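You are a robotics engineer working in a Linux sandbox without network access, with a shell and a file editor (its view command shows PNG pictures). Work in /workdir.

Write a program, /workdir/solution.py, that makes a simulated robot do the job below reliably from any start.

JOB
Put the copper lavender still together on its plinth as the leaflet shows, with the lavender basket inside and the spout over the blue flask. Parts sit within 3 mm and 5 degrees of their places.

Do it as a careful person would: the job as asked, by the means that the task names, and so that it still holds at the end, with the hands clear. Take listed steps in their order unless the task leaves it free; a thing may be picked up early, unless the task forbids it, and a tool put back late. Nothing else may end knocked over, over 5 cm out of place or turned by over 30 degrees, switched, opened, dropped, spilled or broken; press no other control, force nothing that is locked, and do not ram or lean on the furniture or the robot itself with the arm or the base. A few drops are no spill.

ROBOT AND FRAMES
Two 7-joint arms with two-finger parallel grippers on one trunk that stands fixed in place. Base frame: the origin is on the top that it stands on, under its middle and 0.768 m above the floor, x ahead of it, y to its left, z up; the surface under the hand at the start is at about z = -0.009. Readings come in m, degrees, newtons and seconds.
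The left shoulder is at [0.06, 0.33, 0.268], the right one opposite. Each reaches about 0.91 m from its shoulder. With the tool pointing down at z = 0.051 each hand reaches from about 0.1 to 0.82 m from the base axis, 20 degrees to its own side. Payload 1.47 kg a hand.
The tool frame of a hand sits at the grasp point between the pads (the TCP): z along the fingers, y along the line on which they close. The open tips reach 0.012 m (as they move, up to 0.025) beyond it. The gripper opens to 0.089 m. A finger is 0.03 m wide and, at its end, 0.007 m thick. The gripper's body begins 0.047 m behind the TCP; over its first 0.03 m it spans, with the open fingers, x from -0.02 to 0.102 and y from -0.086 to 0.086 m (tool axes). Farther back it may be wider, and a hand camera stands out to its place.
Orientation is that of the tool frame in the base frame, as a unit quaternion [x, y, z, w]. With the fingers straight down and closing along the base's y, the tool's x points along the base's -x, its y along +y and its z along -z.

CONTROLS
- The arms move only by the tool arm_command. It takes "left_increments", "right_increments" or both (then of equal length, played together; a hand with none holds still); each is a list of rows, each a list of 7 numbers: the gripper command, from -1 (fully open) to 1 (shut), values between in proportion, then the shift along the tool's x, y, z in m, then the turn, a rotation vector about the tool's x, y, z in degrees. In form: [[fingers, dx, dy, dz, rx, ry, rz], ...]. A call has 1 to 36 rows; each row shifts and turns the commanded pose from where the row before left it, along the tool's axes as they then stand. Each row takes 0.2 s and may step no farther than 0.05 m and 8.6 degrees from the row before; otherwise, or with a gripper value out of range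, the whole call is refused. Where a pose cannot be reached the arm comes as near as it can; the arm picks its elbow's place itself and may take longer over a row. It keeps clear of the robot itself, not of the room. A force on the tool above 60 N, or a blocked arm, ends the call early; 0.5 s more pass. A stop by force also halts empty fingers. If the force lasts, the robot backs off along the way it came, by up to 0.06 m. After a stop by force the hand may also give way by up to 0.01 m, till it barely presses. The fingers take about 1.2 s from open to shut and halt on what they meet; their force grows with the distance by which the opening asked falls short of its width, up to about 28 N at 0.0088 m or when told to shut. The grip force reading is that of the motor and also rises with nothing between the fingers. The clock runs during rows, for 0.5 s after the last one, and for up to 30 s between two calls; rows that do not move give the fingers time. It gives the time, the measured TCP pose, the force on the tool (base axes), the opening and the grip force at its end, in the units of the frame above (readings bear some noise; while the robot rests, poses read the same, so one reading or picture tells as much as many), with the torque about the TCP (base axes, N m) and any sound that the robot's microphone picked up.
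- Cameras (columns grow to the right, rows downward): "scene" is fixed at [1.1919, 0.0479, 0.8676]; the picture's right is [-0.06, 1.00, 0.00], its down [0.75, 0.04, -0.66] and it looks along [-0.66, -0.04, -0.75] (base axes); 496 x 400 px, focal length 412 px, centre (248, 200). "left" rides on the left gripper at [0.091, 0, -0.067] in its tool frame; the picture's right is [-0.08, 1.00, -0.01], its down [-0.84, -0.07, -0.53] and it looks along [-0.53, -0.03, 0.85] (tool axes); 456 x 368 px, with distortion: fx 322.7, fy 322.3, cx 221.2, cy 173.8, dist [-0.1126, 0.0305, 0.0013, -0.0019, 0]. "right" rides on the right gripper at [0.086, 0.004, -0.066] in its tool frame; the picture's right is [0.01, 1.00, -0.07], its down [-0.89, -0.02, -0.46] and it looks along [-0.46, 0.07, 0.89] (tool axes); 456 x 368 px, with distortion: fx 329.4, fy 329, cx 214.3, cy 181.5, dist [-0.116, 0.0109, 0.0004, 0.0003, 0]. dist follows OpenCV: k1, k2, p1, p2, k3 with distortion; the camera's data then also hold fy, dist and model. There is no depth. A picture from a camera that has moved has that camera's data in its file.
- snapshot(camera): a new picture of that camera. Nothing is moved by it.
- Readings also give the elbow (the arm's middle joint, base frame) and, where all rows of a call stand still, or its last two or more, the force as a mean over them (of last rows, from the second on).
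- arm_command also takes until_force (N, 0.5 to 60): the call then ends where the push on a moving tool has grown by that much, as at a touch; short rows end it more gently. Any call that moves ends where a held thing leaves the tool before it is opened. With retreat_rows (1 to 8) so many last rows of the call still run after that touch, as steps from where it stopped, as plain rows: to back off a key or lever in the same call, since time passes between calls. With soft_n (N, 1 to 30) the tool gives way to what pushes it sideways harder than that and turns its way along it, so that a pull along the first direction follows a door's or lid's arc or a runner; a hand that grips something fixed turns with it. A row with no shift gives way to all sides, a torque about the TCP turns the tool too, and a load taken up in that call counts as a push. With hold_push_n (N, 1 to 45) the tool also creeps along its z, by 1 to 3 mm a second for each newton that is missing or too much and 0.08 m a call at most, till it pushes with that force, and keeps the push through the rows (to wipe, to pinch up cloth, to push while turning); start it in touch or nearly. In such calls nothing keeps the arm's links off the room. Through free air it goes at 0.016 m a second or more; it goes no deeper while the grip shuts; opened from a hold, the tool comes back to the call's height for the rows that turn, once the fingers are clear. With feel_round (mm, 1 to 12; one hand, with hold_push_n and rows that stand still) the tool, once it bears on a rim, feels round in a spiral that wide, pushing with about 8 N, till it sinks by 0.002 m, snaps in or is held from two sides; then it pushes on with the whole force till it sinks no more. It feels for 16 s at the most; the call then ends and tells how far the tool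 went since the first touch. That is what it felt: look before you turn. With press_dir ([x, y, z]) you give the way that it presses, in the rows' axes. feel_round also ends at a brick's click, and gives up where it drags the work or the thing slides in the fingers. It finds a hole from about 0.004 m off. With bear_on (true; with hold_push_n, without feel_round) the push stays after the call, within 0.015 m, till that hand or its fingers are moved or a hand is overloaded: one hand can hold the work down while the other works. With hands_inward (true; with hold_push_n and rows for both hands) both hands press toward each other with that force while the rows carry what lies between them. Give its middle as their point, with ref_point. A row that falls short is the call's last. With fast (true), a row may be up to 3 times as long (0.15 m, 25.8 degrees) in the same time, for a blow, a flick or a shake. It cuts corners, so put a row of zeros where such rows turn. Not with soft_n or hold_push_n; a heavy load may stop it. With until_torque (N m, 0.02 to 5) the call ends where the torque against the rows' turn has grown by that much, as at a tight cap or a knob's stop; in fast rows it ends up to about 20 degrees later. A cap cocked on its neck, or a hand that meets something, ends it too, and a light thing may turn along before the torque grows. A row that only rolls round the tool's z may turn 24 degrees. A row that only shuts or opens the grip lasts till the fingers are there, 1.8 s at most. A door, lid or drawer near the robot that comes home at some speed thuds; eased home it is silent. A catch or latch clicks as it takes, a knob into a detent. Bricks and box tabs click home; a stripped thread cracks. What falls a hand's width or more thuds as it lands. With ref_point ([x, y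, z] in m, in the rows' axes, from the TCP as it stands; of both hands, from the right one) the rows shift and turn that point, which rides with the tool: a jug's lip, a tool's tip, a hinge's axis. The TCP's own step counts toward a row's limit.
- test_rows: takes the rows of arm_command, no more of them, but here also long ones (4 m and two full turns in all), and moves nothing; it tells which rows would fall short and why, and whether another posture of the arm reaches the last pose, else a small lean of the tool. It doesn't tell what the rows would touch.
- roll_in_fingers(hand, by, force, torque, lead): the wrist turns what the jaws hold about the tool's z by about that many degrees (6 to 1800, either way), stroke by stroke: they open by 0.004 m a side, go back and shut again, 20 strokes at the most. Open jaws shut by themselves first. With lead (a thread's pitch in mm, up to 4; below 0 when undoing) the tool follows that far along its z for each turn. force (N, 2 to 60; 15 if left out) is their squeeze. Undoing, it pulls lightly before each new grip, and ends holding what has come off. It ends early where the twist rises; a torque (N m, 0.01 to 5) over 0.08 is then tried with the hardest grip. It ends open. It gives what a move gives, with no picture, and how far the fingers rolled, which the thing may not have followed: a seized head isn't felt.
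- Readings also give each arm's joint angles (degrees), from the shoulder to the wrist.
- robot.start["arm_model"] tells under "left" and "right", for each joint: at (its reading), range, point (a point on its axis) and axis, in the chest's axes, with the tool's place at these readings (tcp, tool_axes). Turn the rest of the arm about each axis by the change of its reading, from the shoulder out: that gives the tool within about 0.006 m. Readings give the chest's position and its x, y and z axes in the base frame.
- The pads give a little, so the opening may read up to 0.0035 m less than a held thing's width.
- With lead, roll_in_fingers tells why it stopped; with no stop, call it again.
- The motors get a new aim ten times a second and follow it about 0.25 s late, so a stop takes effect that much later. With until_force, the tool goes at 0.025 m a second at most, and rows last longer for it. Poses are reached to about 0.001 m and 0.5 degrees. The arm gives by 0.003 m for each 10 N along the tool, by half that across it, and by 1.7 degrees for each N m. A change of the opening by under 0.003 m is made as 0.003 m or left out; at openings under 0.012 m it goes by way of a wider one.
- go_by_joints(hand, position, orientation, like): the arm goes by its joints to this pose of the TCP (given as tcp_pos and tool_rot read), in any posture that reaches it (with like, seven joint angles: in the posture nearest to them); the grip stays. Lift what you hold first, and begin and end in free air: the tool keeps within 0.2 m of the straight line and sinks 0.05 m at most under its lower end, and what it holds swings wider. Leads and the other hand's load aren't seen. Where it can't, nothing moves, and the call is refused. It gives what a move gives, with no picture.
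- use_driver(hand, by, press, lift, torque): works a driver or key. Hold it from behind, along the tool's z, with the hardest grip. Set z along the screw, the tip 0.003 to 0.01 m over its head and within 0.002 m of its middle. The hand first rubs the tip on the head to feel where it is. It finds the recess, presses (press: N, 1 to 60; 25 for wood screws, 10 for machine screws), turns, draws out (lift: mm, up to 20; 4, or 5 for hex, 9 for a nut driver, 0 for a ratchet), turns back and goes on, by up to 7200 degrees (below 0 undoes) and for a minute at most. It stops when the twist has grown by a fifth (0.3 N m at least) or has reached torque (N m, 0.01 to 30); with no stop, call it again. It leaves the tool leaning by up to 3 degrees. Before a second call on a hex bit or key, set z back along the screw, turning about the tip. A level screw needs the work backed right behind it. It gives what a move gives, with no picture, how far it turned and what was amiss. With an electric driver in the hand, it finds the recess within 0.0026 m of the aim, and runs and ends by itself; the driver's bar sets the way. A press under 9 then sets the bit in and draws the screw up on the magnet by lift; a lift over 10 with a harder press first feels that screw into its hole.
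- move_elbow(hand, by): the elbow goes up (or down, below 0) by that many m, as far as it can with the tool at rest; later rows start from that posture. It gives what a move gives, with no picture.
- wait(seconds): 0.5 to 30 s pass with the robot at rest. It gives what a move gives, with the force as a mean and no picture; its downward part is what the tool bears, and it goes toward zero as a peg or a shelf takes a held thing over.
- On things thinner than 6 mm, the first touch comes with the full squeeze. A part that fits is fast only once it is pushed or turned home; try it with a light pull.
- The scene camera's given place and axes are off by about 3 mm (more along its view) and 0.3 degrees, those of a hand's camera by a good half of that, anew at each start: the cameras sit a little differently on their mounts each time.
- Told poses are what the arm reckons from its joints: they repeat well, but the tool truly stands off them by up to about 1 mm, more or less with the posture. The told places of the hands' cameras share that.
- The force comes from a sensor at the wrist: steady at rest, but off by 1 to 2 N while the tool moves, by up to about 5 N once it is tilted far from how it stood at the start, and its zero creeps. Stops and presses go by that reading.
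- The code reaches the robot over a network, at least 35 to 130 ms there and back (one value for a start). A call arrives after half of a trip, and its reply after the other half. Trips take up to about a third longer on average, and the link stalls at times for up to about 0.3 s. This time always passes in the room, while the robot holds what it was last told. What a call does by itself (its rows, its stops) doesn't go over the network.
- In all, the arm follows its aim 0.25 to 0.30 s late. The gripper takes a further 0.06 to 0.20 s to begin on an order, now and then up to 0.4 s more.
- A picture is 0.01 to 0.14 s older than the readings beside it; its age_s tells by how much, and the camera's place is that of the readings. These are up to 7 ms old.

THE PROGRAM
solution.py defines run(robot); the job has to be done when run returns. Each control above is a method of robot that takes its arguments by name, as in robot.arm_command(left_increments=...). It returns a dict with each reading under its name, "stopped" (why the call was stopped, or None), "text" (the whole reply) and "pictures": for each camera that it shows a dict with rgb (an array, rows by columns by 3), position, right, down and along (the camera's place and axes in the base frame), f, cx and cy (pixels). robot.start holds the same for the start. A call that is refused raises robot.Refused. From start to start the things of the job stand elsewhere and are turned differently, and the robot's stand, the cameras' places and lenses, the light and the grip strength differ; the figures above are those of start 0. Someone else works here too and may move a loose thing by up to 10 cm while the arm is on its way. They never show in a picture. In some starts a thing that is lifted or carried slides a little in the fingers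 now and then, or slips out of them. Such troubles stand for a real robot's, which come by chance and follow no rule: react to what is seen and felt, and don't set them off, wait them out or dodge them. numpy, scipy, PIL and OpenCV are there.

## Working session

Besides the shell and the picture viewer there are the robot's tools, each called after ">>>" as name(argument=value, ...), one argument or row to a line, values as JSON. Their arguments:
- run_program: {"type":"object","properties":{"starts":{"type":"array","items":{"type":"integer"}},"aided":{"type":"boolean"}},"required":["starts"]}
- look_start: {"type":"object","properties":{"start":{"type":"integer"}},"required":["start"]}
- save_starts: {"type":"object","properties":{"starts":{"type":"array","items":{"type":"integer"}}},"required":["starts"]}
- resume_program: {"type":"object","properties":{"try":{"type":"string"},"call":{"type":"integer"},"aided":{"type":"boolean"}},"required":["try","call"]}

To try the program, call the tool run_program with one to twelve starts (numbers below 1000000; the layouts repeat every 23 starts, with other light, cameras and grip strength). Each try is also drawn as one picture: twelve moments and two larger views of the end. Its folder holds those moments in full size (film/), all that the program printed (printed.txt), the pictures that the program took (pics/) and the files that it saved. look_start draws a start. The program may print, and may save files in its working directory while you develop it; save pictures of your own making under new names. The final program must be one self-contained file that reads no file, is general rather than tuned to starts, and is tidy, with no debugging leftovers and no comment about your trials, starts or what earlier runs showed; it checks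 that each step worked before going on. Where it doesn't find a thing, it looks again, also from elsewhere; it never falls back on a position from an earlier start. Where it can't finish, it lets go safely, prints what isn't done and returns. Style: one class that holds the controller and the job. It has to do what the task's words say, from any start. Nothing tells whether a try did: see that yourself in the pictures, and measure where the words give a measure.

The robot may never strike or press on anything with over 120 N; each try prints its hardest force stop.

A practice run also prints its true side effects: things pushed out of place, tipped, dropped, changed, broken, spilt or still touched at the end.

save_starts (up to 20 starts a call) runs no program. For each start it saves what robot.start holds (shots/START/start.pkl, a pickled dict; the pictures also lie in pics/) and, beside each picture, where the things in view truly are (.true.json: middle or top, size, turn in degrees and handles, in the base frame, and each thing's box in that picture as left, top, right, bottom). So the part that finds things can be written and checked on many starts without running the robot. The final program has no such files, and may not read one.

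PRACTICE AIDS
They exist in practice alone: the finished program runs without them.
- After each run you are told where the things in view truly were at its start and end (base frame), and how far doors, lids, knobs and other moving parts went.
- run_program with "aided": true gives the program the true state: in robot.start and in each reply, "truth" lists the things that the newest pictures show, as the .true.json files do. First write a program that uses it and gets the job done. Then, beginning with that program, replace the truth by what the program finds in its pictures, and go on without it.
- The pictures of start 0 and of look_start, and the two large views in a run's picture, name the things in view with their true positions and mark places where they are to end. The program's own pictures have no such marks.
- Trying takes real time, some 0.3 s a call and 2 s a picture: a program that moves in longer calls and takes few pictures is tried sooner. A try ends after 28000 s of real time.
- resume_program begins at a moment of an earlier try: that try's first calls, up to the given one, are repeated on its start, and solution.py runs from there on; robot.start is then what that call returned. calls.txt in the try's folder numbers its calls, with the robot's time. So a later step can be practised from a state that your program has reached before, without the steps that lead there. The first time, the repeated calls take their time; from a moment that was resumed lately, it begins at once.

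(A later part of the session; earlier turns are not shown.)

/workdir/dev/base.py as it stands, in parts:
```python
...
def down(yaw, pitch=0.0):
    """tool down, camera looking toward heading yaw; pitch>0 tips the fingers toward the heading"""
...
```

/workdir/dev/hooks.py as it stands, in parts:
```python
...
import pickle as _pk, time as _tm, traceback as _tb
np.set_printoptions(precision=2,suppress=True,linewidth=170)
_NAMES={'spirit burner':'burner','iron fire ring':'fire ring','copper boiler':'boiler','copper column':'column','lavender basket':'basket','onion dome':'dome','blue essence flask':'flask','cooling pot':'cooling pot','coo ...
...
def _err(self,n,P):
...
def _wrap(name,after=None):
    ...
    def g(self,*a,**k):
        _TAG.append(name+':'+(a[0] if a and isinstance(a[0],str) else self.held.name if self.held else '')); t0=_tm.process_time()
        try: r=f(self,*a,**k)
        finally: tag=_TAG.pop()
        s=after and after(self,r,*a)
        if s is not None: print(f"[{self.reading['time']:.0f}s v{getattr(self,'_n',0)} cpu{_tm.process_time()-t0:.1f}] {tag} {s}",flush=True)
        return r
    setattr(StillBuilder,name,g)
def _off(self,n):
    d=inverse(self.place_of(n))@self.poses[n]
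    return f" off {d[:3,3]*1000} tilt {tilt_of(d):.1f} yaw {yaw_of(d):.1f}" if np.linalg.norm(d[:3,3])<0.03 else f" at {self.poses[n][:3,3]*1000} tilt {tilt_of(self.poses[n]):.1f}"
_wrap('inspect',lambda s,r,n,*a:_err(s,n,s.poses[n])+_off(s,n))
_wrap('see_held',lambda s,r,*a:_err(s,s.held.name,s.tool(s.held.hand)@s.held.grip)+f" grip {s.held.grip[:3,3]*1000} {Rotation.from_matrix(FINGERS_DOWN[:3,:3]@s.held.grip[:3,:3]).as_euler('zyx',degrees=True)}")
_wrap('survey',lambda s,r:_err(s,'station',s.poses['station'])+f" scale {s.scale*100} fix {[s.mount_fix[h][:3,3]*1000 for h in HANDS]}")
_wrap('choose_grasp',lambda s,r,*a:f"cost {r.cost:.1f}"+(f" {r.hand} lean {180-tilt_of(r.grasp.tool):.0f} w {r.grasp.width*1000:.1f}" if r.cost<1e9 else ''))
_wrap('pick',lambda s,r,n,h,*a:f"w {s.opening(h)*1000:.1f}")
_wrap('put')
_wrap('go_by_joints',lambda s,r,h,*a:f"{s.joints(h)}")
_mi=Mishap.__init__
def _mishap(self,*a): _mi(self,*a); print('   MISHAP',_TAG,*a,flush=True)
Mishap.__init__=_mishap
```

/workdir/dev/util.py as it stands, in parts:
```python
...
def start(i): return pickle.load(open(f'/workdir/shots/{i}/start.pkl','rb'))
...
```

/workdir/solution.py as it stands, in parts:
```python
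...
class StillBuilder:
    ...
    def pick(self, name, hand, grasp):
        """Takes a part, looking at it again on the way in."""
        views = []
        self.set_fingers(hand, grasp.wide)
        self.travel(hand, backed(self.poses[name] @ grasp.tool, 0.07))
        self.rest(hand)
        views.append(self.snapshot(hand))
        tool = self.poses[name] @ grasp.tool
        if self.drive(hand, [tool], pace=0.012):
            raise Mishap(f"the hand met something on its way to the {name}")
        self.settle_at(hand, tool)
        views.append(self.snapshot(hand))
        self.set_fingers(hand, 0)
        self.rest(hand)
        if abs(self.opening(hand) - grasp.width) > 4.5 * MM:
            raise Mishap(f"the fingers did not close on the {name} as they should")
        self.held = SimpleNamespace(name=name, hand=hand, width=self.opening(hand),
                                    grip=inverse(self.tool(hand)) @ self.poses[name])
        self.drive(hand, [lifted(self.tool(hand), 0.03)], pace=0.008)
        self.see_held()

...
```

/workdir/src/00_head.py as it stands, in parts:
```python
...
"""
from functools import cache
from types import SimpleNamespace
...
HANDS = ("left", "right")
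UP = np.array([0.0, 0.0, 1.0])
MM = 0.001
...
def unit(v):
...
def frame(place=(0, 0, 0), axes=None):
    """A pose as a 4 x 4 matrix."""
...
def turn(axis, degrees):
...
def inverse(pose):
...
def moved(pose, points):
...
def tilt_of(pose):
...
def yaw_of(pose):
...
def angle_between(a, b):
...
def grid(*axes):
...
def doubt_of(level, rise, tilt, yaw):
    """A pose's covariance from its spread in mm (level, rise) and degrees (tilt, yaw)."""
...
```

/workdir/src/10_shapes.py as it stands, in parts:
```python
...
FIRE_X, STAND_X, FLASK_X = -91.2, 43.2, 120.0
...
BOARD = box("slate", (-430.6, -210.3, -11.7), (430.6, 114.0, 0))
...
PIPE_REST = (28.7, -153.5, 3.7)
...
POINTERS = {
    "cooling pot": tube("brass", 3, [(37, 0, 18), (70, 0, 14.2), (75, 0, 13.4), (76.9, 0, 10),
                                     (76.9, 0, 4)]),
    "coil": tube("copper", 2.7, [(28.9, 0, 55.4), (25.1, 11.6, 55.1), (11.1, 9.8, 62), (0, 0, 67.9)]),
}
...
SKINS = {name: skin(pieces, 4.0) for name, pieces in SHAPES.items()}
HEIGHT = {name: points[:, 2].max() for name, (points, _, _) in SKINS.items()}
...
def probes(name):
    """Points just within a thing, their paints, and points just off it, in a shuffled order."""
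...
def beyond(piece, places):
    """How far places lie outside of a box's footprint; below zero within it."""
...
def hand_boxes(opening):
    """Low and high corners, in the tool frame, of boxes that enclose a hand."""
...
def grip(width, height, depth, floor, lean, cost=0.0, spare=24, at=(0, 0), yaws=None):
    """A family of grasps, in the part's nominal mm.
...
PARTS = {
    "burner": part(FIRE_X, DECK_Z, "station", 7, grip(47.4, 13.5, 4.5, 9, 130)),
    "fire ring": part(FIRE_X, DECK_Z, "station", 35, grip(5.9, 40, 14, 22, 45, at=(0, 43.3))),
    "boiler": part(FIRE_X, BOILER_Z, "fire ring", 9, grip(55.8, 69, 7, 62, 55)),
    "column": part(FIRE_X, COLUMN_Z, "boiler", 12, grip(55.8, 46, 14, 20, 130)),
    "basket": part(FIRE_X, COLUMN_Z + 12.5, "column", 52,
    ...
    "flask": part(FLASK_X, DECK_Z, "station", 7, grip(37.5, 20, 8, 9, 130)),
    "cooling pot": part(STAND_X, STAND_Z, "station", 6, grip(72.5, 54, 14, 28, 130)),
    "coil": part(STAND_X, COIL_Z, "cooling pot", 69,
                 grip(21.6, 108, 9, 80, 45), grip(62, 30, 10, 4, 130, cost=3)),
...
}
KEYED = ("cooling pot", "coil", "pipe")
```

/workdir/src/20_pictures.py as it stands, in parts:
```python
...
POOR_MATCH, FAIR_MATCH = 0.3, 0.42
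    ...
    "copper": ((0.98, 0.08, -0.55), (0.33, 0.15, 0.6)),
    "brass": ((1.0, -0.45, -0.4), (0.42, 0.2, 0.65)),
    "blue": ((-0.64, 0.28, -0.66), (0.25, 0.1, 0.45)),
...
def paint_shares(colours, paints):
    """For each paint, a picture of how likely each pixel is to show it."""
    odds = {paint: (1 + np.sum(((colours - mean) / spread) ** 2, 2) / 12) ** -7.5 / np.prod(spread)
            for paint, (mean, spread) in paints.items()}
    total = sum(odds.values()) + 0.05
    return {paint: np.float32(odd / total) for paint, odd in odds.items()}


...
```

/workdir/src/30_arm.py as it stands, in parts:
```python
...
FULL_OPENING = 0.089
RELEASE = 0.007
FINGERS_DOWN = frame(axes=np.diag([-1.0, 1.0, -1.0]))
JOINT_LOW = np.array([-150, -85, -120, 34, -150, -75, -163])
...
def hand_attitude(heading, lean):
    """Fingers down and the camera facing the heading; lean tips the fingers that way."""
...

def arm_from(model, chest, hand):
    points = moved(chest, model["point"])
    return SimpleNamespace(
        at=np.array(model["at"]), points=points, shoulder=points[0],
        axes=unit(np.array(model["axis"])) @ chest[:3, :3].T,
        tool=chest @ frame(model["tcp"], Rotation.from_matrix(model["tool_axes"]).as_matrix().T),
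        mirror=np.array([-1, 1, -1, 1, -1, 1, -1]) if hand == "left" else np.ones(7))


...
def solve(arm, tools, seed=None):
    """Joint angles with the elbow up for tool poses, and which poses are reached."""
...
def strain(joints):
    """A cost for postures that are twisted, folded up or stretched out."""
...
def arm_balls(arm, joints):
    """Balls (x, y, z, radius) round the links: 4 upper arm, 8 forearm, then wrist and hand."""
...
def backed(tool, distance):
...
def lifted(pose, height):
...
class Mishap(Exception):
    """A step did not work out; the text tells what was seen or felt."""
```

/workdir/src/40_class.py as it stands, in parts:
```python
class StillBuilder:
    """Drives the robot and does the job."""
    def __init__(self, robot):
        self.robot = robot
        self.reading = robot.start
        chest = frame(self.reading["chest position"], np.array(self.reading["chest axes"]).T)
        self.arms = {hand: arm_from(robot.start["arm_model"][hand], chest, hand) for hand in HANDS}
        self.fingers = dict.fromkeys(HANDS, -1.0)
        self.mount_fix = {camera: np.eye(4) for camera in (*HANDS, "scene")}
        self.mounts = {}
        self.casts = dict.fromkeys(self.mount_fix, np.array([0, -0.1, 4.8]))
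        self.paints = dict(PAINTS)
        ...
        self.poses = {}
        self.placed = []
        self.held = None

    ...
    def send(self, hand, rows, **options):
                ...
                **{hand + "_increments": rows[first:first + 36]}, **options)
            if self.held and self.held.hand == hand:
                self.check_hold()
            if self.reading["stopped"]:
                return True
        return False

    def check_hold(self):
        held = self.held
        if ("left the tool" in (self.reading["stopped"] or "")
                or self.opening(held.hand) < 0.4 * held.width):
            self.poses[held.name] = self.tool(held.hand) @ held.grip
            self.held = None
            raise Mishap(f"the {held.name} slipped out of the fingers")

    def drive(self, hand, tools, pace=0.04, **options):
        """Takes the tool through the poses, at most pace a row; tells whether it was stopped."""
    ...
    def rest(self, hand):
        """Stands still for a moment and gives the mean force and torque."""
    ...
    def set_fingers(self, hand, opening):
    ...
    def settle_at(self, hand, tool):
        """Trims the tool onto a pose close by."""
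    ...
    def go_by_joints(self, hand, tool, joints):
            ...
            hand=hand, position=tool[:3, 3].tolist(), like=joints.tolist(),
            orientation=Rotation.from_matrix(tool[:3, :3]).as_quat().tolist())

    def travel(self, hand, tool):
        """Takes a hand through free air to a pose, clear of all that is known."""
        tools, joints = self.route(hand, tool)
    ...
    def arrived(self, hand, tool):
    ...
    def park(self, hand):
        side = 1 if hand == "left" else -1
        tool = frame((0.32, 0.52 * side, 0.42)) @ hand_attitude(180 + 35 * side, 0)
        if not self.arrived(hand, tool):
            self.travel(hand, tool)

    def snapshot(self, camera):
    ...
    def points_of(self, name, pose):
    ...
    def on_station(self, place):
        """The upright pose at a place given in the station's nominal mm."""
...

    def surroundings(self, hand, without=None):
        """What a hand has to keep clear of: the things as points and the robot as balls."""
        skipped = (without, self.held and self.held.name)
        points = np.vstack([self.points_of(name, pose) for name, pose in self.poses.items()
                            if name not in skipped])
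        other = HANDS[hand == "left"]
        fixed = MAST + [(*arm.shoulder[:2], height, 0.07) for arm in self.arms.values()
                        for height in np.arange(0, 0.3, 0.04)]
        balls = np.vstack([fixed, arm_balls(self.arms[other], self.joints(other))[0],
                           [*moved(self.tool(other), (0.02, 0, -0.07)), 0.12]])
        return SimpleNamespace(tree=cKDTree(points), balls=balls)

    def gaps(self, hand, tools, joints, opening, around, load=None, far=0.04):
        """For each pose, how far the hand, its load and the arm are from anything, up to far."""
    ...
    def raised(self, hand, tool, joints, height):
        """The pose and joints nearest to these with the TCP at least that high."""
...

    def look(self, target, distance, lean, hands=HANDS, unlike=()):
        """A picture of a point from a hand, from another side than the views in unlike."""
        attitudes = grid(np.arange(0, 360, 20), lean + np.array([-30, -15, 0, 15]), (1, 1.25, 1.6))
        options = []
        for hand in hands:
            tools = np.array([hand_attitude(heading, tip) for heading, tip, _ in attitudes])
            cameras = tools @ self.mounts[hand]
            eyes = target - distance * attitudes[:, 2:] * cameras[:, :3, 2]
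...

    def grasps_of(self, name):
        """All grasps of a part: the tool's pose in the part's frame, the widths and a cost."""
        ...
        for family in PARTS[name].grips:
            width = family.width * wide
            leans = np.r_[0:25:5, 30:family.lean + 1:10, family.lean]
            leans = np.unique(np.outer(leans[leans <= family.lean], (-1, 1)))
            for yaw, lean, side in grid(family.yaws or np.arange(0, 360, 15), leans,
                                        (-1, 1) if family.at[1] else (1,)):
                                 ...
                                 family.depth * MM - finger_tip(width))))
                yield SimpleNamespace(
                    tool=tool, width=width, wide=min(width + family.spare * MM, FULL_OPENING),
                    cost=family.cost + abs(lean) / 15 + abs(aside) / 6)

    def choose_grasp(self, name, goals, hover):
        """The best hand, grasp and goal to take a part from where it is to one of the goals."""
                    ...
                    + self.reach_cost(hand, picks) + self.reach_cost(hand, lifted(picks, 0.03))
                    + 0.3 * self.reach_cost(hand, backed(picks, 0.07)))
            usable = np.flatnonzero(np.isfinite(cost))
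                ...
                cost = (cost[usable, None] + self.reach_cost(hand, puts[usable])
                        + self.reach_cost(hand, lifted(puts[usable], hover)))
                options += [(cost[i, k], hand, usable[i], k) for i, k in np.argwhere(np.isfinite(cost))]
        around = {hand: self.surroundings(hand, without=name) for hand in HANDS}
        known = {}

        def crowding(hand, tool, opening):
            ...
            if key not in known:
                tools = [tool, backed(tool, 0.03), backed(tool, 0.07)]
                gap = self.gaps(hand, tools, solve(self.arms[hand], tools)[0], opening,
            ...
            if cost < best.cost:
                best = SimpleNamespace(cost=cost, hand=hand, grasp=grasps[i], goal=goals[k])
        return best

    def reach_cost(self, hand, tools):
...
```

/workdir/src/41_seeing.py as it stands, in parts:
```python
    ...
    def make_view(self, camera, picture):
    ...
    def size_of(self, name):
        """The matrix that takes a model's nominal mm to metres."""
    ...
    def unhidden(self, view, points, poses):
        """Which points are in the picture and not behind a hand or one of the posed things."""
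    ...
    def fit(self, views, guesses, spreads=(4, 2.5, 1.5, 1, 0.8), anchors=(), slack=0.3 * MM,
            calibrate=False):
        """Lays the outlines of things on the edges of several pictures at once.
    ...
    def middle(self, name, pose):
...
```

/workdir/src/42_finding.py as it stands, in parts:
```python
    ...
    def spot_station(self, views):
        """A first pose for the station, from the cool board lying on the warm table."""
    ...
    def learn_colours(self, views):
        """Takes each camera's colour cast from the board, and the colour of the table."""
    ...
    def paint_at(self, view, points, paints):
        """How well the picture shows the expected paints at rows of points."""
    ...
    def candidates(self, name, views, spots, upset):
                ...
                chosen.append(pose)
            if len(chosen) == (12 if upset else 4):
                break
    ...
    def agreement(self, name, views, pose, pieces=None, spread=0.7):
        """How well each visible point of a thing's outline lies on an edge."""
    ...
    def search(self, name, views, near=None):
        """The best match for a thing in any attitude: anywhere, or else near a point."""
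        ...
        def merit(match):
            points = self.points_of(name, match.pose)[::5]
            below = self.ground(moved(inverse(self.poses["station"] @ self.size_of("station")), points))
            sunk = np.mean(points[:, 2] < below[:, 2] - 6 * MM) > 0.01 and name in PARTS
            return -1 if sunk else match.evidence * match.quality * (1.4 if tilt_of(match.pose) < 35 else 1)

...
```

View /workdir/v/a.png

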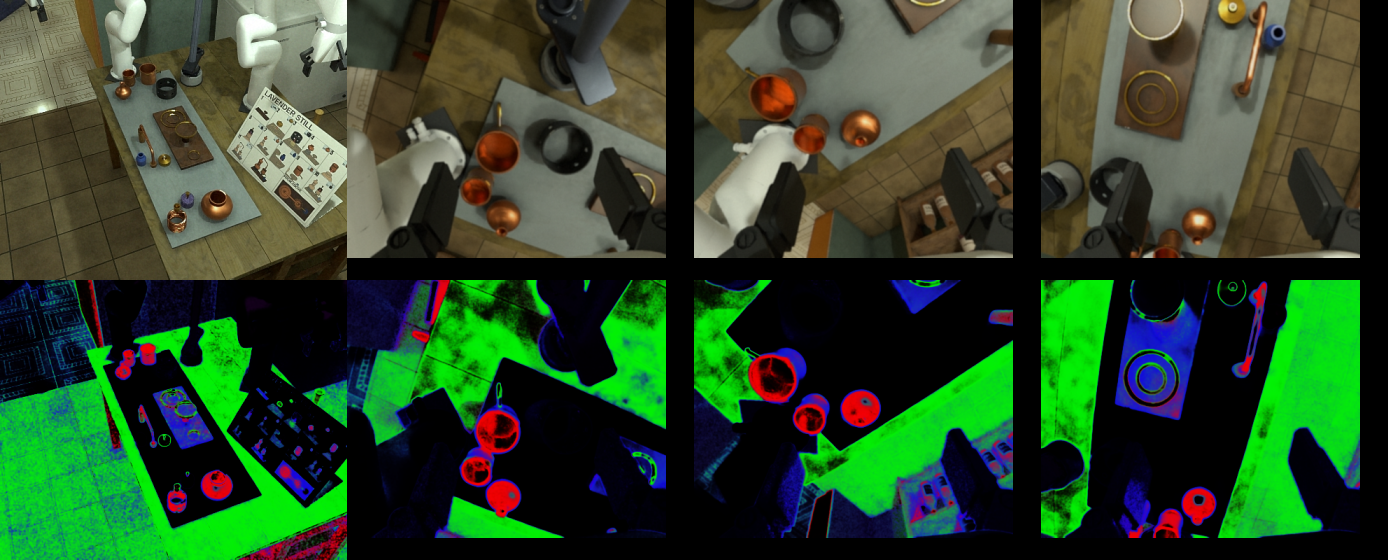

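```bash
cd /workdir && python3 - <<'EOF'
s=open('src/20_pictures.py').read()
s=s.replace('''    "brass": ((1.0''','''    "inner copper": ((1.6, 0.7, -0.7), (0.4, 0.35, 0.5)),
    "brass": ((1.0''')
s=s.replace('''    total = sum(odds.values()) + 0.05
''','''    total = sum(odds.values()) + 0.05
    odds["copper"] += odds["inner copper"] + 0.4 * odds["wood"]
''')
open('src/20_pictures.py','w').write(s)

s=open('src/42_finding.py').read()
s=s.replace("(12 if upset else 4)","(12 if upset else 6)")
s=s.replace("return -1 if sunk else match.evidence * match.quality * (1.4 if tilt_of(match.pose) < 35 else 1)","""upright = 1.4 if tilt_of(match.pose) < 35 else 1
            return -1 if sunk else max(match.evidence, 1e-5) * match.quality * upright""")
open('src/42_finding.py','w').write(s)

s=open('src/30_arm.py').read()
s=s.replace("RELEASE = 0.007\n","RELEASE = 0.010\nHOVER = 0.015\nAPPROACH = 0.07\n")
s=s.replace('''def arm_from(''','''def parking(hand):
    side = 1 if hand == "left" else -1
    return frame((0.32, 0.52 * side, 0.42)) @ hand_attitude(180 + 35 * side, 0)


def other_hand(hand):
    return HANDS[hand == "left"]


def arm_from(''')
open('src/30_arm.py','w').write(s)

s=open('src/40_class.py').read()
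s=s.replace('''        side = 1 if hand == "left" else -1
        tool = frame((0.32, 0.52 * side, 0.42)) @ hand_attitude(180 + 35 * side, 0)
        if not self.arrived(hand, tool):
            self.travel(hand, tool)
''','''        if not self.arrived(hand, parking(hand)):
            self.travel(hand, parking(hand))

    def unwind(self, hand):
        """Raises a hand and brings its arm into the parked posture that all plans start from."""
        self.drive(hand, [self.raised(hand, self.tool(hand), self.joints(hand), 0.36)[0]])
        self.go_by_joints(hand, parking(hand), solve(self.arms[hand], [parking(hand)])[0][0])
''')
s=s.replace('other = HANDS[hand == "left"]','other = other_hand(hand)')
s=s.replace('''            if self.held and self.held.hand == hand:
                self.check_hold()
''','''            self.check_hold()
''')
s=s.replace('''        if ("left the tool" in (self.reading["stopped"] or "")
                or self.opening(held.hand) < 0.4 * held.width):
            self.poses[held.name] = self.tool(held.hand) @ held.grip
            self.held = None
''','''        if held and ("left the tool" in (self.reading["stopped"] or "")
                     or self.opening(held.hand) < 0.4 * held.width):
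            self.poses[held.name] = self.tool(held.hand) @ held.grip
            self.lose(held.name)
            self.held, self.shaken = None, True
''')
s=s.replace('''as_quat().tolist())

    def travel''','''as_quat().tolist())
        self.check_hold()

    def travel''')
s=s.replace("        self.placed = []\n","        self.last_seen = {}\n        self.placed = []\n        self.shaken = False\n")
a=s.index("    def look("); b=s.index("    def grasps_of")
s=s[:a]+'''    def look(self, target, distance, lean, hands=HANDS, unlike=(), along=None):
        """A picture of a point from a hand.

        It is taken from another side than the views in unlike and, if along is given, as
        nearly along that level line as can be.
        """
        stances = grid(np.arange(0, 360, 20), lean + np.array([-30, -15, 0, 15]), (1, 1.25, 1.6))
        options = []
        for hand in hands:
            tools = np.array([hand_attitude(heading, tip) for heading, tip, _ in stances])
            cameras = tools @ self.mounts[hand]
            sights = cameras[:, :3, 2]
            eyes = target - distance * stances[:, 2:] * sights
            tools[:, :3, 3] = eyes - cameras[:, :3, 3]
            joints, reached = solve(self.arms[hand], tools)
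            cost = (strain(joints) + np.abs(stances[:, 1] - lean) / 25 + 4 * stances[:, 2]
                    + np.abs(joints - self.joints(hand)).max(1) / 150)
            for view in unlike:
                likeness = sights @ unit(target - view.pose[:3, 3])
                cost += np.maximum(45 - np.degrees(np.arccos(likeness.clip(-1, 1))), 0) / 8
            if along is not None:
                cost -= 6 * np.abs(sights @ along).clip(0, 0.75)
            cost += 1.5 * (not self.arrived(other_hand(hand), parking(other_hand(hand))))
            lowest = np.where(self.off_board(tools[:, :3, 3]) > 0.03, 0.21, 0.15)
            options += [(cost[k], hand, tools[k], joints[k], eyes[k])
                        for k in np.flatnonzero(reached & (tools[:, 2, 3] > lowest))]
        around = {hand: self.surroundings(hand, alone=not self.held) for hand in hands}
        for _, hand, tool, joints, eye in sorted(options, key=lambda option: option[0]):
            sight = np.linspace(eye, target + 0.075 * unit(eye - target), 12)
            if (around[hand].tree.query(sight)[0].min() > 0.01
                    and self.gaps(hand, [tool], joints, FULL_OPENING, around[hand])[0] > 0.025):
                if not self.held:
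                    self.park(other_hand(hand))
                self.set_fingers(hand, FULL_OPENING)
                self.travel(hand, tool)
                self.rest(hand)
                return self.snapshot(hand)
        raise Mishap("no place was found to look from")

'''+s[b:]
s=s.replace('''    def surroundings(self, hand, without=None):
        """What a hand has to keep clear of: the things as points and the robot as balls."""
''','''    def in_station(self, points):
        return moved(inverse(self.poses["station"] @ self.size_of("station")), points)

    def off_board(self, points):
        """How far points lie beyond the board, where things that are not known may stand."""
        return beyond(BOARD, self.in_station(points)) * MM

    def surroundings(self, hand, without=None, alone=False):
        """What a hand has to keep clear of: the things as points and the robot as balls.

        With alone, the other arm is taken to be parked.
        """
''')
s=s.replace('''        balls = np.vstack([fixed, arm_balls(self.arms[other], self.joints(other))[0],
                           [*moved(self.tool(other), (0.02, 0, -0.07)), 0.12]])
''','''        tool = parking(other) if alone else self.tool(other)
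        joints = solve(self.arms[other], [tool])[0] if alone else self.joints(other)
        balls = np.vstack([fixed, arm_balls(self.arms[other], joints)[0],
                           [*moved(tool, (0.02, 0, -0.07)), 0.12]])
''')
s=s.replace('''                yield SimpleNamespace(
                    tool=tool, width=width, wide=min(width + family.spare * MM, FULL_OPENING),
                    cost=family.cost + abs(lean) / 15 + abs(aside) / 6)
''','''                own = self.points_of(name, inverse(tool))[::4, None]
                if not np.any(np.all((own > boxes[:, 0] - 2 * MM) & (own < boxes[:, 1] + 2 * MM), 2)):
                    yield SimpleNamespace(tool=tool, width=width, wide=opening,
                                          cost=family.cost + abs(lean) / 15 + abs(aside) / 6)
''')
s=s.replace('''            width = family.width * wide
''','''            width = family.width * wide
            opening = min(width + family.spare * MM, FULL_OPENING)
            boxes = hand_boxes(opening)
''')
s=s.replace('''        options = []
        for hand in HANDS:
            cost = (np.array([grasp.cost for grasp in grasps])
''','''        cameras = picks[:, :3] @ [0.12, 0, -0.05, 1]
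        overhang = (cameras[:, 2] < 0.2) * np.maximum(self.off_board(cameras) - 0.03, 0)
        options = []
        for hand in HANDS:
            cost = (np.array([grasp.cost for grasp in grasps]) + 25 * overhang
''')
s=s.replace("self.surroundings(hand, without=name) for","self.surroundings(hand, without=name, alone=True) for")
s=s.replace('''                best = SimpleNamespace(cost=cost, hand=hand, grasp=grasps[i], goal=goals[k])
        return best
''','''                best = SimpleNamespace(cost=cost, hand=hand, grasp=grasps[i], goal=goals[k], sink=sink)
        return best
''').replace("def choose_grasp(self, name, goals, hover)","def choose_grasp(self, name, goals, sink)").replace("lifted(puts[usable], hover)","lifted(puts[usable], sink + HOVER)").replace("backed(picks, 0.07)","backed(picks, APPROACH)").replace("backed(tool, 0.07)","backed(tool, APPROACH)")
s=s.rstrip('\n')+'''

    def free_spots(self, name):
        """A few handy spots on the board with room to set a part down."""
        spots = self.ground(grid(np.arange(-380, 381, 20), np.arange(-160, 71, 20), [0]))
        things = np.vstack([self.points_of(other, pose) for other, pose in self.poses.items() if other != name])
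        standing = things[things[:, 2] > self.poses["station"][2, 3] + 5 * MM]
        room = cKDTree(standing[:, :2]).query(spots[:, :2])[0] - np.abs(SKINS[name][0][:, 0]).max() * MM
        cost = (np.linalg.norm(spots - self.place_of(name)[:3, 3], axis=1) - 4 * room.clip(max=0.06)
                + 0.5 * np.linalg.norm(spots - self.poses[name][:3, 3], axis=1))
        chosen = []
        for k in np.argsort(cost):
            if room[k] > 0.015 and all(np.linalg.norm(spots[k] - spot) > 0.09 for spot in chosen):
                chosen.append(spots[k])
        return chosen[:5]

    def plan_aside(self, name):
        """A move that sets a part down on the board, as nearly upright as one grasp allows."""
        if name == "pipe":
            return self.choose_grasp(name, [self.on_station(PIPE_REST)], PARTS[name].sink * MM)
        spots = self.free_spots(name)
        for tilt in (0, 25, 88):
            goals = []
            for yaw in range(0, 360, 30):
                attitude = turn("z", yaw) @ turn("y", tilt)
                foot = [*self.middle(name, attitude)[:2], self.points_of(name, attitude)[:, 2].min()]
                goals += [frame(spot - foot) @ attitude for spot in spots]
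            plan = self.choose_grasp(name, goals, 0)
            if plan.cost < np.inf:
                break
        return plan

    def plan_move(self, name):
        """The move that takes a part to its seat or, where that is awkward, somewhere handier."""
        goal = self.aim_for(name)
        goals = [goal @ turn("z", yaw) for yaw in ([0] if name in KEYED else range(0, 360, 15))]
        plan = self.choose_grasp(name, goals, PARTS[name].sink * MM * self.scale[1])
        if plan.cost > 9 or tilt_of(self.poses[name]) > 35:
            aside = self.plan_aside(name)
            if aside.cost < plan.cost + (10 if tilt_of(self.poses[name]) > 35 else -6):
                plan = aside
        return plan

'''
open('src/40_class.py','w').write(s)
s=open('src/10_shapes.py').read()
s=s.replace('"station", 6, grip(72.5, 54, 14, 28, 130)),','"station", 6,\n                        grip(72.5, 54, 14, 28, 130, yaws=range(60, 301, 15))),')
open('src/10_shapes.py','w').write(s)
s=open('src/42_finding.py').read()
s=s.replace('self.ground(moved(inverse(self.poses["station"] @ self.size_of("station")), points))','self.ground(self.in_station(points))')
open('src/42_finding.py','w').write(s)
EOF
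cat > src/43_track.py <<'EOF'
    # ------------------------------------------------------------ keeping track

    def find_station(self, views):
        """Finds the board with the plinth, looking from above as well if need be."""
        for hand in (*HANDS, None):
            self.scale, self.mount_fix = np.ones(2), {camera: np.eye(4) for camera in self.mount_fix}
            guess = (self.spot_station(views), doubt_of(15, 6, 0.01, 3))
            self.poses = self.fit(views, {"station": guess}, (8, 5, 3, 2, 1.5, 1), calibrate=True)
            if self.agreement("station", views, self.poses["station"]).mean() > POOR_MATCH:
                return
            if hand:
                above = frame((0.55, 0, 0.42)) @ hand_attitude(180, -30)
                self.go_by_joints(hand, above, solve(self.arms[hand], [above])[0][0])
                views.append(self.snapshot(hand))
                self.unwind(hand)
        self.poses = {}
        raise Mishap("the plinth was not found")

    def sweep(self):
        """Pictures of the whole board from above."""
        views = []
        for side in (-1, 1):
            for x, y in ((380, 30), (330, -150), (120, -110)):
                views.append(self.look(self.on_station((side * x, y, 0))[:3, 3], 0.4, -25))
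        self.park(views[-1].camera)
        return views + [self.snapshot("scene")]

    def survey(self):
        """Finds everything, and measures the kit's size and how the cameras sit."""
        views = [self.make_view(*shown) for shown in self.robot.start["pictures"].items()]
        for hand in HANDS:
            self.unwind(hand)
            self.mounts[hand] = inverse(self.tool(hand)) @ self.snapshot(hand).told
        views.append(self.snapshot("scene"))
        self.find_station(views)
        self.learn_colours(views)
        self.take_stock(views, ["leaflet"])
        views = self.sweep()
        self.calibrate(views, ["station"])
        self.learn_colours(views)
        self.take_stock(views, SEARCH_ORDER)
        for hand in HANDS:
            close = []
            for x, lean in ((-20, -30), (-60, 0), (0, 15)):
                close.append(self.look(self.on_station((x, 0, 40))[:3, 3], 0.25, lean, [hand], close))
            views += close
        self.calibrate(views, ["station"])
        self.calibrate(views, [name for name in self.poses if name != "leaflet"], (1.5, 1, 0.7, 0.6))

    def calibrate(self, views, names, spreads=(6, 4, 2.5, 1.5, 1, 0.7)):
        guesses = {name: (self.poses[name], doubt_of(4, 4, 2 if name in PARTS else 0.01, 1)) for name in names}
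        self.poses.update(self.fit(views, guesses, spreads, calibrate=True))

    def lose(self, name):
        if name in self.poses:
            self.last_seen[name] = self.middle(name, self.poses.pop(name))

    def take_stock(self, views, names, near=None):
        for name in names:
            self.lose(name)
            match = self.search(name, views, near)
            if match.quality > POOR_MATCH:
                self.poses[name] = match.pose

    def notice_moves(self, view):
        """Forgets the loose parts that a picture no longer shows in their places."""
        for name in [name for name in PARTS if name in self.poses and name not in self.placed]:
            inner, paints, _ = probes(name)
            points = moved(self.poses[name] @ self.size_of(name), inner)
            shown = self.unhidden(view, points, {other: pose for other, pose in self.poses.items()
                                                 if other != name})
            if shown.mean() > 0.6 and self.paint_at(view, points[None, shown], paints[shown])[0] < 0.1:
                if self.agreement(name, [view], self.poses[name], spread=2).mean() < POOR_MATCH:
                    self.lose(name)

    def seek(self, name, widely):
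        """Looks for a part about where it was last seen and then, if widely, everywhere."""
        if name in self.last_seen:
            near = self.ground(self.in_station([self.last_seen[name]]))[0]
            views = [self.look(near, 0.36, -25)]
            views.append(self.look(near, 0.36, 0, unlike=views))
            self.take_stock(views, [name], near)
            del self.last_seen[name]
        if widely and name not in self.poses:
            self.take_stock(self.sweep(), [other for other in SEARCH_ORDER if other not in self.placed])

    def inspect(self, name):
        """Measures a part's pose from close by; tells whether it is there."""
        pose = self.poses[name]
        target = self.middle(name, pose)
        views = [self.look(target, 0.2, -25 if target[2] < 0.08 else -5)]
        for lean in (10, 0) if name in KEYED else (10,):
            views.append(self.look(target, 0.2, lean, unlike=views,
                                   along=pose[:3, 1] if name == "pipe" else None))
        options = dict(anchors=["station"], slack=0.5 * MM)
        match = self.match(name, views, pose, doubt_of(4, 3, 6, 6), spin=180, **options)
        if match.quality < FAIR_MATCH:
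            match = max(match, self.search(name, views, target), key=lambda option: option.quality)
        if match.quality < (POOR_MATCH + FAIR_MATCH) / 2:
            self.lose(name)
            return False
        pose = match.pose
        ground = self.ground(self.in_station([pose[:3, 3]]))[0]
        if name != "pipe" and tilt_of(pose) < 5 and ground[2] < self.on_station((0, 0, 1))[2, 3]:
            standing = frame(ground) @ turn("z", yaw_of(pose))
            if abs(pose[2, 3] - ground[2]) < 3 * MM:
                pose = self.fit(views, {name: (standing, doubt_of(2, 0.2, 0.01, 1))}, **options)[name]
        if name not in KEYED:
            pose = pose @ turn("z", np.degrees(np.arctan2(pose[2, 1], pose[2, 0])))
        self.poses[name] = pose
        self.notice_moves(views[-1])
        return name in self.poses

    def locate(self, name):
        """Finds a part's exact pose, wherever it has got to."""
        for attempt in range(4):
            if attempt == 2:
                self.last_seen.pop(name, None)
            if name not in self.poses:
                self.seek(name, widely=True)
            if name in self.poses and self.inspect(name):
                return
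        raise Mishap(f"the {name} was not found")

    def place_of(self, name):
        return self.on_station(PARTS[name].place)

    def misfit(self, name):
        """How far a part is from its place, as a share of what the job allows."""
        pose, place = self.poses[name], self.place_of(name)
        shift = np.linalg.norm(self.middle(name, pose) - self.middle(name, place))
        angle = angle_between(pose, place) if name in KEYED else tilt_of(pose)
        return max(shift / ALLOWED_SHIFT, angle / ALLOWED_ANGLE)

    def check_still(self):
        """Looks over what has been built, and strikes off the parts that are out of place."""
        views = []
        for x in (FIRE_X, FLASK_X - 40, 0):
            views.append(self.look(self.on_station((x, 0, 110))[:3, 3], 0.3, 20, unlike=views))
        for name in list(self.placed):
            pose = self.poses[name]
            if len(self.agreement(name, views, pose)) < 40:
                continue
            match = self.match(name, views, pose, doubt_of(2, 1, 2, 2), anchors=["station"], slack=0.5 * MM)
            shift = np.linalg.norm(self.middle(name, match.pose) - self.middle(name, pose))
            if match.quality < POOR_MATCH or shift > 2 * MM or angle_between(match.pose, pose) > 3:
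                if not self.inspect(name) or self.misfit(name) > 1:
                    self.placed.remove(name)
        self.shaken = False

EOF
cat > src/45_job.py <<'EOF'
    # ------------------------------------------------------------ handling

    def aim_for(self, name):
        """A part's place, shifted towards where the parts that take it really stand."""
        def mouth(below):
            return moved(self.poses[below] @ self.size_of(below), [0, 0, HEIGHT[below]])

        place, below = self.place_of(name), PARTS[name].on
        if name == "pipe":
            neck, cup = mouth("dome"), mouth("coil")
            yaw = np.degrees(np.arctan2(*(cup - neck)[1::-1]))
            return frame([*(neck + cup)[:2] / 2, place[2, 3]]) @ turn("z", yaw)
        if below != "station":
            place[:2, 3] += 0.5 * (mouth(below)[:2] - place[:2, 3])
        return place

    def pick(self, name, hand, grasp):
        """Takes a part and lifts it clear, looking at it once more on the way in."""
        self.park(other_hand(hand))
        self.set_fingers(hand, grasp.wide)
        self.travel(hand, backed(self.poses[name] @ grasp.tool, APPROACH))
        self.rest(hand)
        view, known = self.snapshot(hand), len(self.poses)
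        match = self.match(name, [view], self.poses[name], doubt_of(3, 0.05, 0.01, 0.01), slack=1e-5)
        if match.quality < POOR_MATCH or np.linalg.norm((match.pose - self.poses[name])[:3, 3]) > 4 * MM:
            raise Mishap(f"the {name} is no longer where it was")
        self.notice_moves(view)
        if len(self.poses) < known:
            raise Mishap(f"something near the {name} is no longer where it was")
        pose = self.poses[name] if name == "pipe" else match.pose
        if self.lower(hand, pose @ grasp.tool, 8, pace=0.005) > 2 * MM:
            raise Mishap(f"the hand met something on its way to the {name}")
        self.settle_at(hand, pose @ grasp.tool)
        self.set_fingers(hand, 0)
        self.rest(hand)
        if abs(self.opening(hand) - grasp.width) > 4.5 * MM:
            self.let_go(hand, grasp.wide)
            raise Mishap(f"the fingers did not close on the {name} as they should")
        in_seat = np.linalg.norm((pose - self.place_of(name))[:2, 3]) < 0.02
        depth = PARTS[name].sink * MM if in_seat or name == "pipe" else 0
        self.held = SimpleNamespace(name=name, hand=hand, width=self.opening(hand), origin=pose,
                                    depth=depth, grip=inverse(grasp.tool))
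        self.drive(hand, [lifted(self.tool(hand), max(depth + HOVER, 0.03))], pace=0.008)
        self.see_held()

    def see_held(self, views=()):
        """Measures how the load sits in the fingers, and gives the hand's picture."""
        held = self.held
        self.rest(held.hand)
        tool, own = self.tool(held.hand), self.snapshot(held.hand)
        views = [own, *views] + ([self.snapshot("scene")] if held.name == "pipe" else [])
        spin = 6 if held.name in POINTERS else 0.3
        axes = np.kron(np.eye(2), tool[:3, :3])
        doubt = axes @ np.diag(np.r_[np.array([1, 0.4, 1.5]) * MM, np.radians([0.5, 1.5, spin])] ** 2) @ axes.T
        guesses = [tool @ frame((0, 0, slide * MM)) @ turn("y", pitch) @ held.grip
                   for slide, pitch in ((0, 0), (6, 0), (0, -12), (0, 12), (0, -28), (0, 28))]
        best = None
        for guess in guesses:
            match = self.match(held.name, views, guess, doubt, spin=15, slack=1e-5)
            if not best or match.quality > best.quality + 0.05:
                best = match
            if best.quality > FAIR_MATCH + 0.1:
                break
        if best.quality > POOR_MATCH:
            held.grip = inverse(tool) @ best.pose
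        self.poses[held.name] = tool @ held.grip
        return own

    def lower(self, hand, tool, force, pace):
        """Feels its way to a pose; gives how far from it the tool is held up."""
        left = np.linalg.norm((self.tool(hand) - tool)[:3, 3])
        for _ in range(5):
            stopped = self.drive(hand, [tool], pace=pace, until_force=force)
            before, left = left, np.linalg.norm((self.tool(hand) - tool)[:3, 3])
            if not stopped or before - left < 0.7 * MM:
                break
        return left

    def put(self, goal, sink):
        """Sets the load down at a goal, which it enters by sink, and lets go once it bears."""
        held = self.held
        hand, overshoot = held.hand, 6 * MM
        self.travel(hand, lifted(goal, sink + HOVER) @ inverse(held.grip))
        for attempt, nudge in enumerate(NUDGES):
            view = self.see_held(self.side_view() if attempt == 1 else ())
            self.fit([view], {}, (2.5, 1.5, 1, 0.7), anchors=["station", *self.placed], slack=0.4 * MM)
            tool = frame((np.r_[nudge, 0] * MM - view.slack) * [1, 1, 0]) @ goal @ inverse(held.grip)
            self.settle_at(hand, lifted(tool, sink + 5 * MM))
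            above = lifted(tool, min(sink + 5 * MM, 8 * MM))
            if (self.lower(hand, above, 5, pace=0.003) < 2 * MM
                    and self.lower(hand, lifted(tool, -overshoot), 5, pace=0.002) < overshoot + 2.5 * MM):
                self.poses[held.name] = self.tool(hand) @ held.grip
                self.let_go(hand, held.width + RELEASE)
                return
            self.drive(hand, [lifted(tool, sink + HOVER)], pace=0.008)
        raise Mishap(f"the {held.name} did not go down into its seat")

    def side_view(self):
        """A picture of the load from the free hand, if that finds a place to look from."""
        pose = self.tool(self.held.hand) @ self.held.grip
        free = other_hand(self.held.hand)
        try:
            view = self.look(pose[:3, 3] + 0.02 * UP, 0.28, 30, [free], along=self.tool(self.held.hand)[:3, 1])
        except Mishap:
            if not self.held:
                raise
            return []
        self.park(free)
        return [view]

    def let_go(self, hand, opening):
        self.held = None
        self.set_fingers(hand, opening)
        self.rest(hand)
        self.drive(hand, [backed(self.tool(hand), 0.05)], pace=0.012)

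    def recover(self):
        """Puts back what is held and draws the hands back from whatever they are near."""
        try:
            if self.held:
                self.put(self.held.origin, self.held.depth)
        except Mishap:
            if self.held:
                name, hand = self.held.name, self.held.hand
                self.held, self.shaken = None, True
                self.lose(name)
                self.lower(hand, lifted(self.tool(hand), -self.tool(hand)[2, 3]), 5, pace=0.004)
                self.let_go(hand, self.opening(hand) + RELEASE)
        self.reading = self.robot.wait(seconds=1.5)
        for hand in HANDS:
            tool = backed(self.tool(hand), 0.04)
            if tool[2, 3] < 0.3 and solve(self.arms[hand], [tool], self.joints(hand))[1][0]:
                self.drive(hand, [tool], pace=0.012)

    # ------------------------------------------------------------ the job

    def advance(self, name):
        """One step with the next part: ticks it off if it is in place, else moves it on."""
        self.locate(name)
        tries = self.moves[name]
        if self.misfit(name) < min(0.75 + 0.1 * tries, 1):
            self.placed.append(name)
            return
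        later = list(PARTS)[list(PARTS).index(name) + 1:]
        on_top = [other for other in later if other in self.placed and name != "flask"
                  and (other == "pipe" or PARTS[other].place[0] == PARTS[name].place[0])]
        for other in [other for other in self.last_seen if other not in self.poses]:
            self.seek(other, widely=False)
        if on_top:
            name = on_top[-1]
            self.placed.remove(name)
        plan = self.plan_aside(name) if on_top else self.plan_move(name)
        if plan.cost == np.inf:
            raise Mishap(f"no way was found to take hold of the {name}")
        self.pick(name, plan.hand, plan.grasp)
        self.put(plan.goal, plan.sink)
        self.moves[name] += 1

    def build(self):
        """Puts the parts on in the leaflet's order until all are seen to be in place."""
        self.survey()
        steps = Counter()
        while len(self.placed) < len(PARTS) or self.shaken:
            name = next((name for name in PARTS if name not in self.placed), "last check")
            steps[name] += 1
            if steps[name] > 12:
                raise Mishap(f"too many tries were needed for the {name}")
            try:
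                if self.shaken and self.placed:
                    self.check_still()
                else:
                    self.advance(name)
                    self.shaken = len(self.placed) == len(PARTS)
            except Mishap as mishap:
                print(f"Trying again: {mishap}.")
                self.recover()

    def work(self):
        try:
            self.build()
        except (Mishap, self.robot.Refused) as trouble:
            missing = ", ".join(name for name in PARTS if name not in self.placed) or "the last check"
            print(f"Giving up: {trouble}. Not done: {missing}.")
            self.recover()
        for hand in HANDS if self.poses else ():
            try:
                self.park(hand)
            except Mishap as mishap:
                print(f"Not parked: {mishap}.")


def run(robot):
    StillBuilder(robot).work()
EOF
python3 - <<'EOF'
s=open('/workdir/src/10_shapes.py').read()
s=s.replace('''KEYED = ("cooling pot", "coil", "pipe")
''','''KEYED = ("cooling pot", "coil", "pipe")
ALLOWED_SHIFT, ALLOWED_ANGLE = 3 * MM, 5.0

# The plainest things come first, so that they are not mistaken for the others.
SEARCH_ORDER = ("leaflet", "flask", "basket", "burner", "fire ring", "boiler", "cooling pot", "dome",
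                "coil", "column", "pipe")

# Where a part that will not go down into its seat is tried next, in mm from the aim.
NUDGES = [(0, 0), (0, 0), (2, 0), (-2, 0), (0, 2), (0, -2), (3, 3), (-3, -3), (3, -3), (-3, 3)]
''')
open('/workdir/src/10_shapes.py','w').write(s)
s=open('/workdir/src/40_class.py').read()
s=s.replace("        self.shaken = False\n","        self.moves = Counter()\n        self.shaken = False\n",1)
open('/workdir/src/40_class.py','w').write(s)
s=open('/workdir/src/00_head.py').read()
s=s.replace("from functools","from collections import Counter\nfrom functools")
open('/workdir/src/00_head.py','w').write(s)
s=open('/workdir/dev/hooks.py').read()
a=s.index("def _off")
s=s[:a].replace('print(f"[{self','_log(f"[{self').replace(",flush=True)",")").replace("precision=2","precision=1").replace("_T={};","def _log(*a):\n    with open('log.txt','a') as f: print(*a,file=f)\n_T={};")+'''def _off(self,n):
    if n not in self.poses: return ' LOST'
    d=inverse(self.place_of(n))@self.poses[n]
    return _err(self,n,self.poses[n])+(f" off {d[:3,3]*1000} tilt {tilt_of(d):.1f} yaw {yaw_of(d):.1f} misfit {self.misfit(n):.2f}" if np.linalg.norm(d[:3,3])<0.03 else f" at {np.int32(self.poses[n][:3,3]*1000)} tilt {tilt_of(self.poses[n]):.1f}")
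_Q=[]
_wrap('match',lambda s,r,*a:_Q.append(r.quality))
def _q():
    s=f" q {max(_Q,default=0):.2f}/{len(_Q)}"; _Q.clear(); return s
_wrap('inspect',lambda s,r,n,*a:_off(s,n)+_q())
_wrap('seek',lambda s,r,n,*a:_off(s,n)+_q())
_wrap('check_still',lambda s,r:f"{s.placed} {np.round(np.array(_Q)*100)}"+_q())
_wrap('see_held',lambda s,r,*a:_err(s,s.held.name,s.tool(s.held.hand)@s.held.grip)+f" grip {s.held.grip[:3,3]*1000} {Rotation.from_matrix(FINGERS_DOWN[:3,:3]@s.held.grip[:3,:3]).as_euler('zyx',degrees=True)} w {s.opening(s.held.hand)*1000:.1f}"+f" q {np.round(np.array(_Q)*100)}"+_q()[:0])
_wrap('survey',lambda s,r:_err(s,'station',s.poses['station'])+f" scale {s.scale*100} missing {[n for n in SEARCH_ORDER if n not in s.poses]}"+_q()[:0])
_wrap('choose_grasp',lambda s,r,n,g,*a:f"goals {len(g)} cost {r.cost:.1f}"+(f" {r.hand} lean {180-tilt_of(r.grasp.tool):.0f} w {r.grasp.width*1000:.1f} grip {inverse(r.grasp.tool)[:3,3]*1000}" if r.cost<1e9 else ''))
_wrap('lower',lambda s,r,*a:f"{r*1000:.1f}" if r>0.0015 else None)
for _n in('put','pick','sweep','side_view','recover'): _wrap(_n)
_wrap('work',lambda s,r:f"placed {len(s.placed)}")
_mi=Mishap.__init__
def _mishap(self,*a): _mi(self,*a); _log('   MISHAP',_TAG,*a)
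Mishap.__init__=_mishap
'''
open('/workdir/dev/hooks.py','w').write(s)
EOF
python3 dev/build.py hooks
```

```text
1722 lines
```

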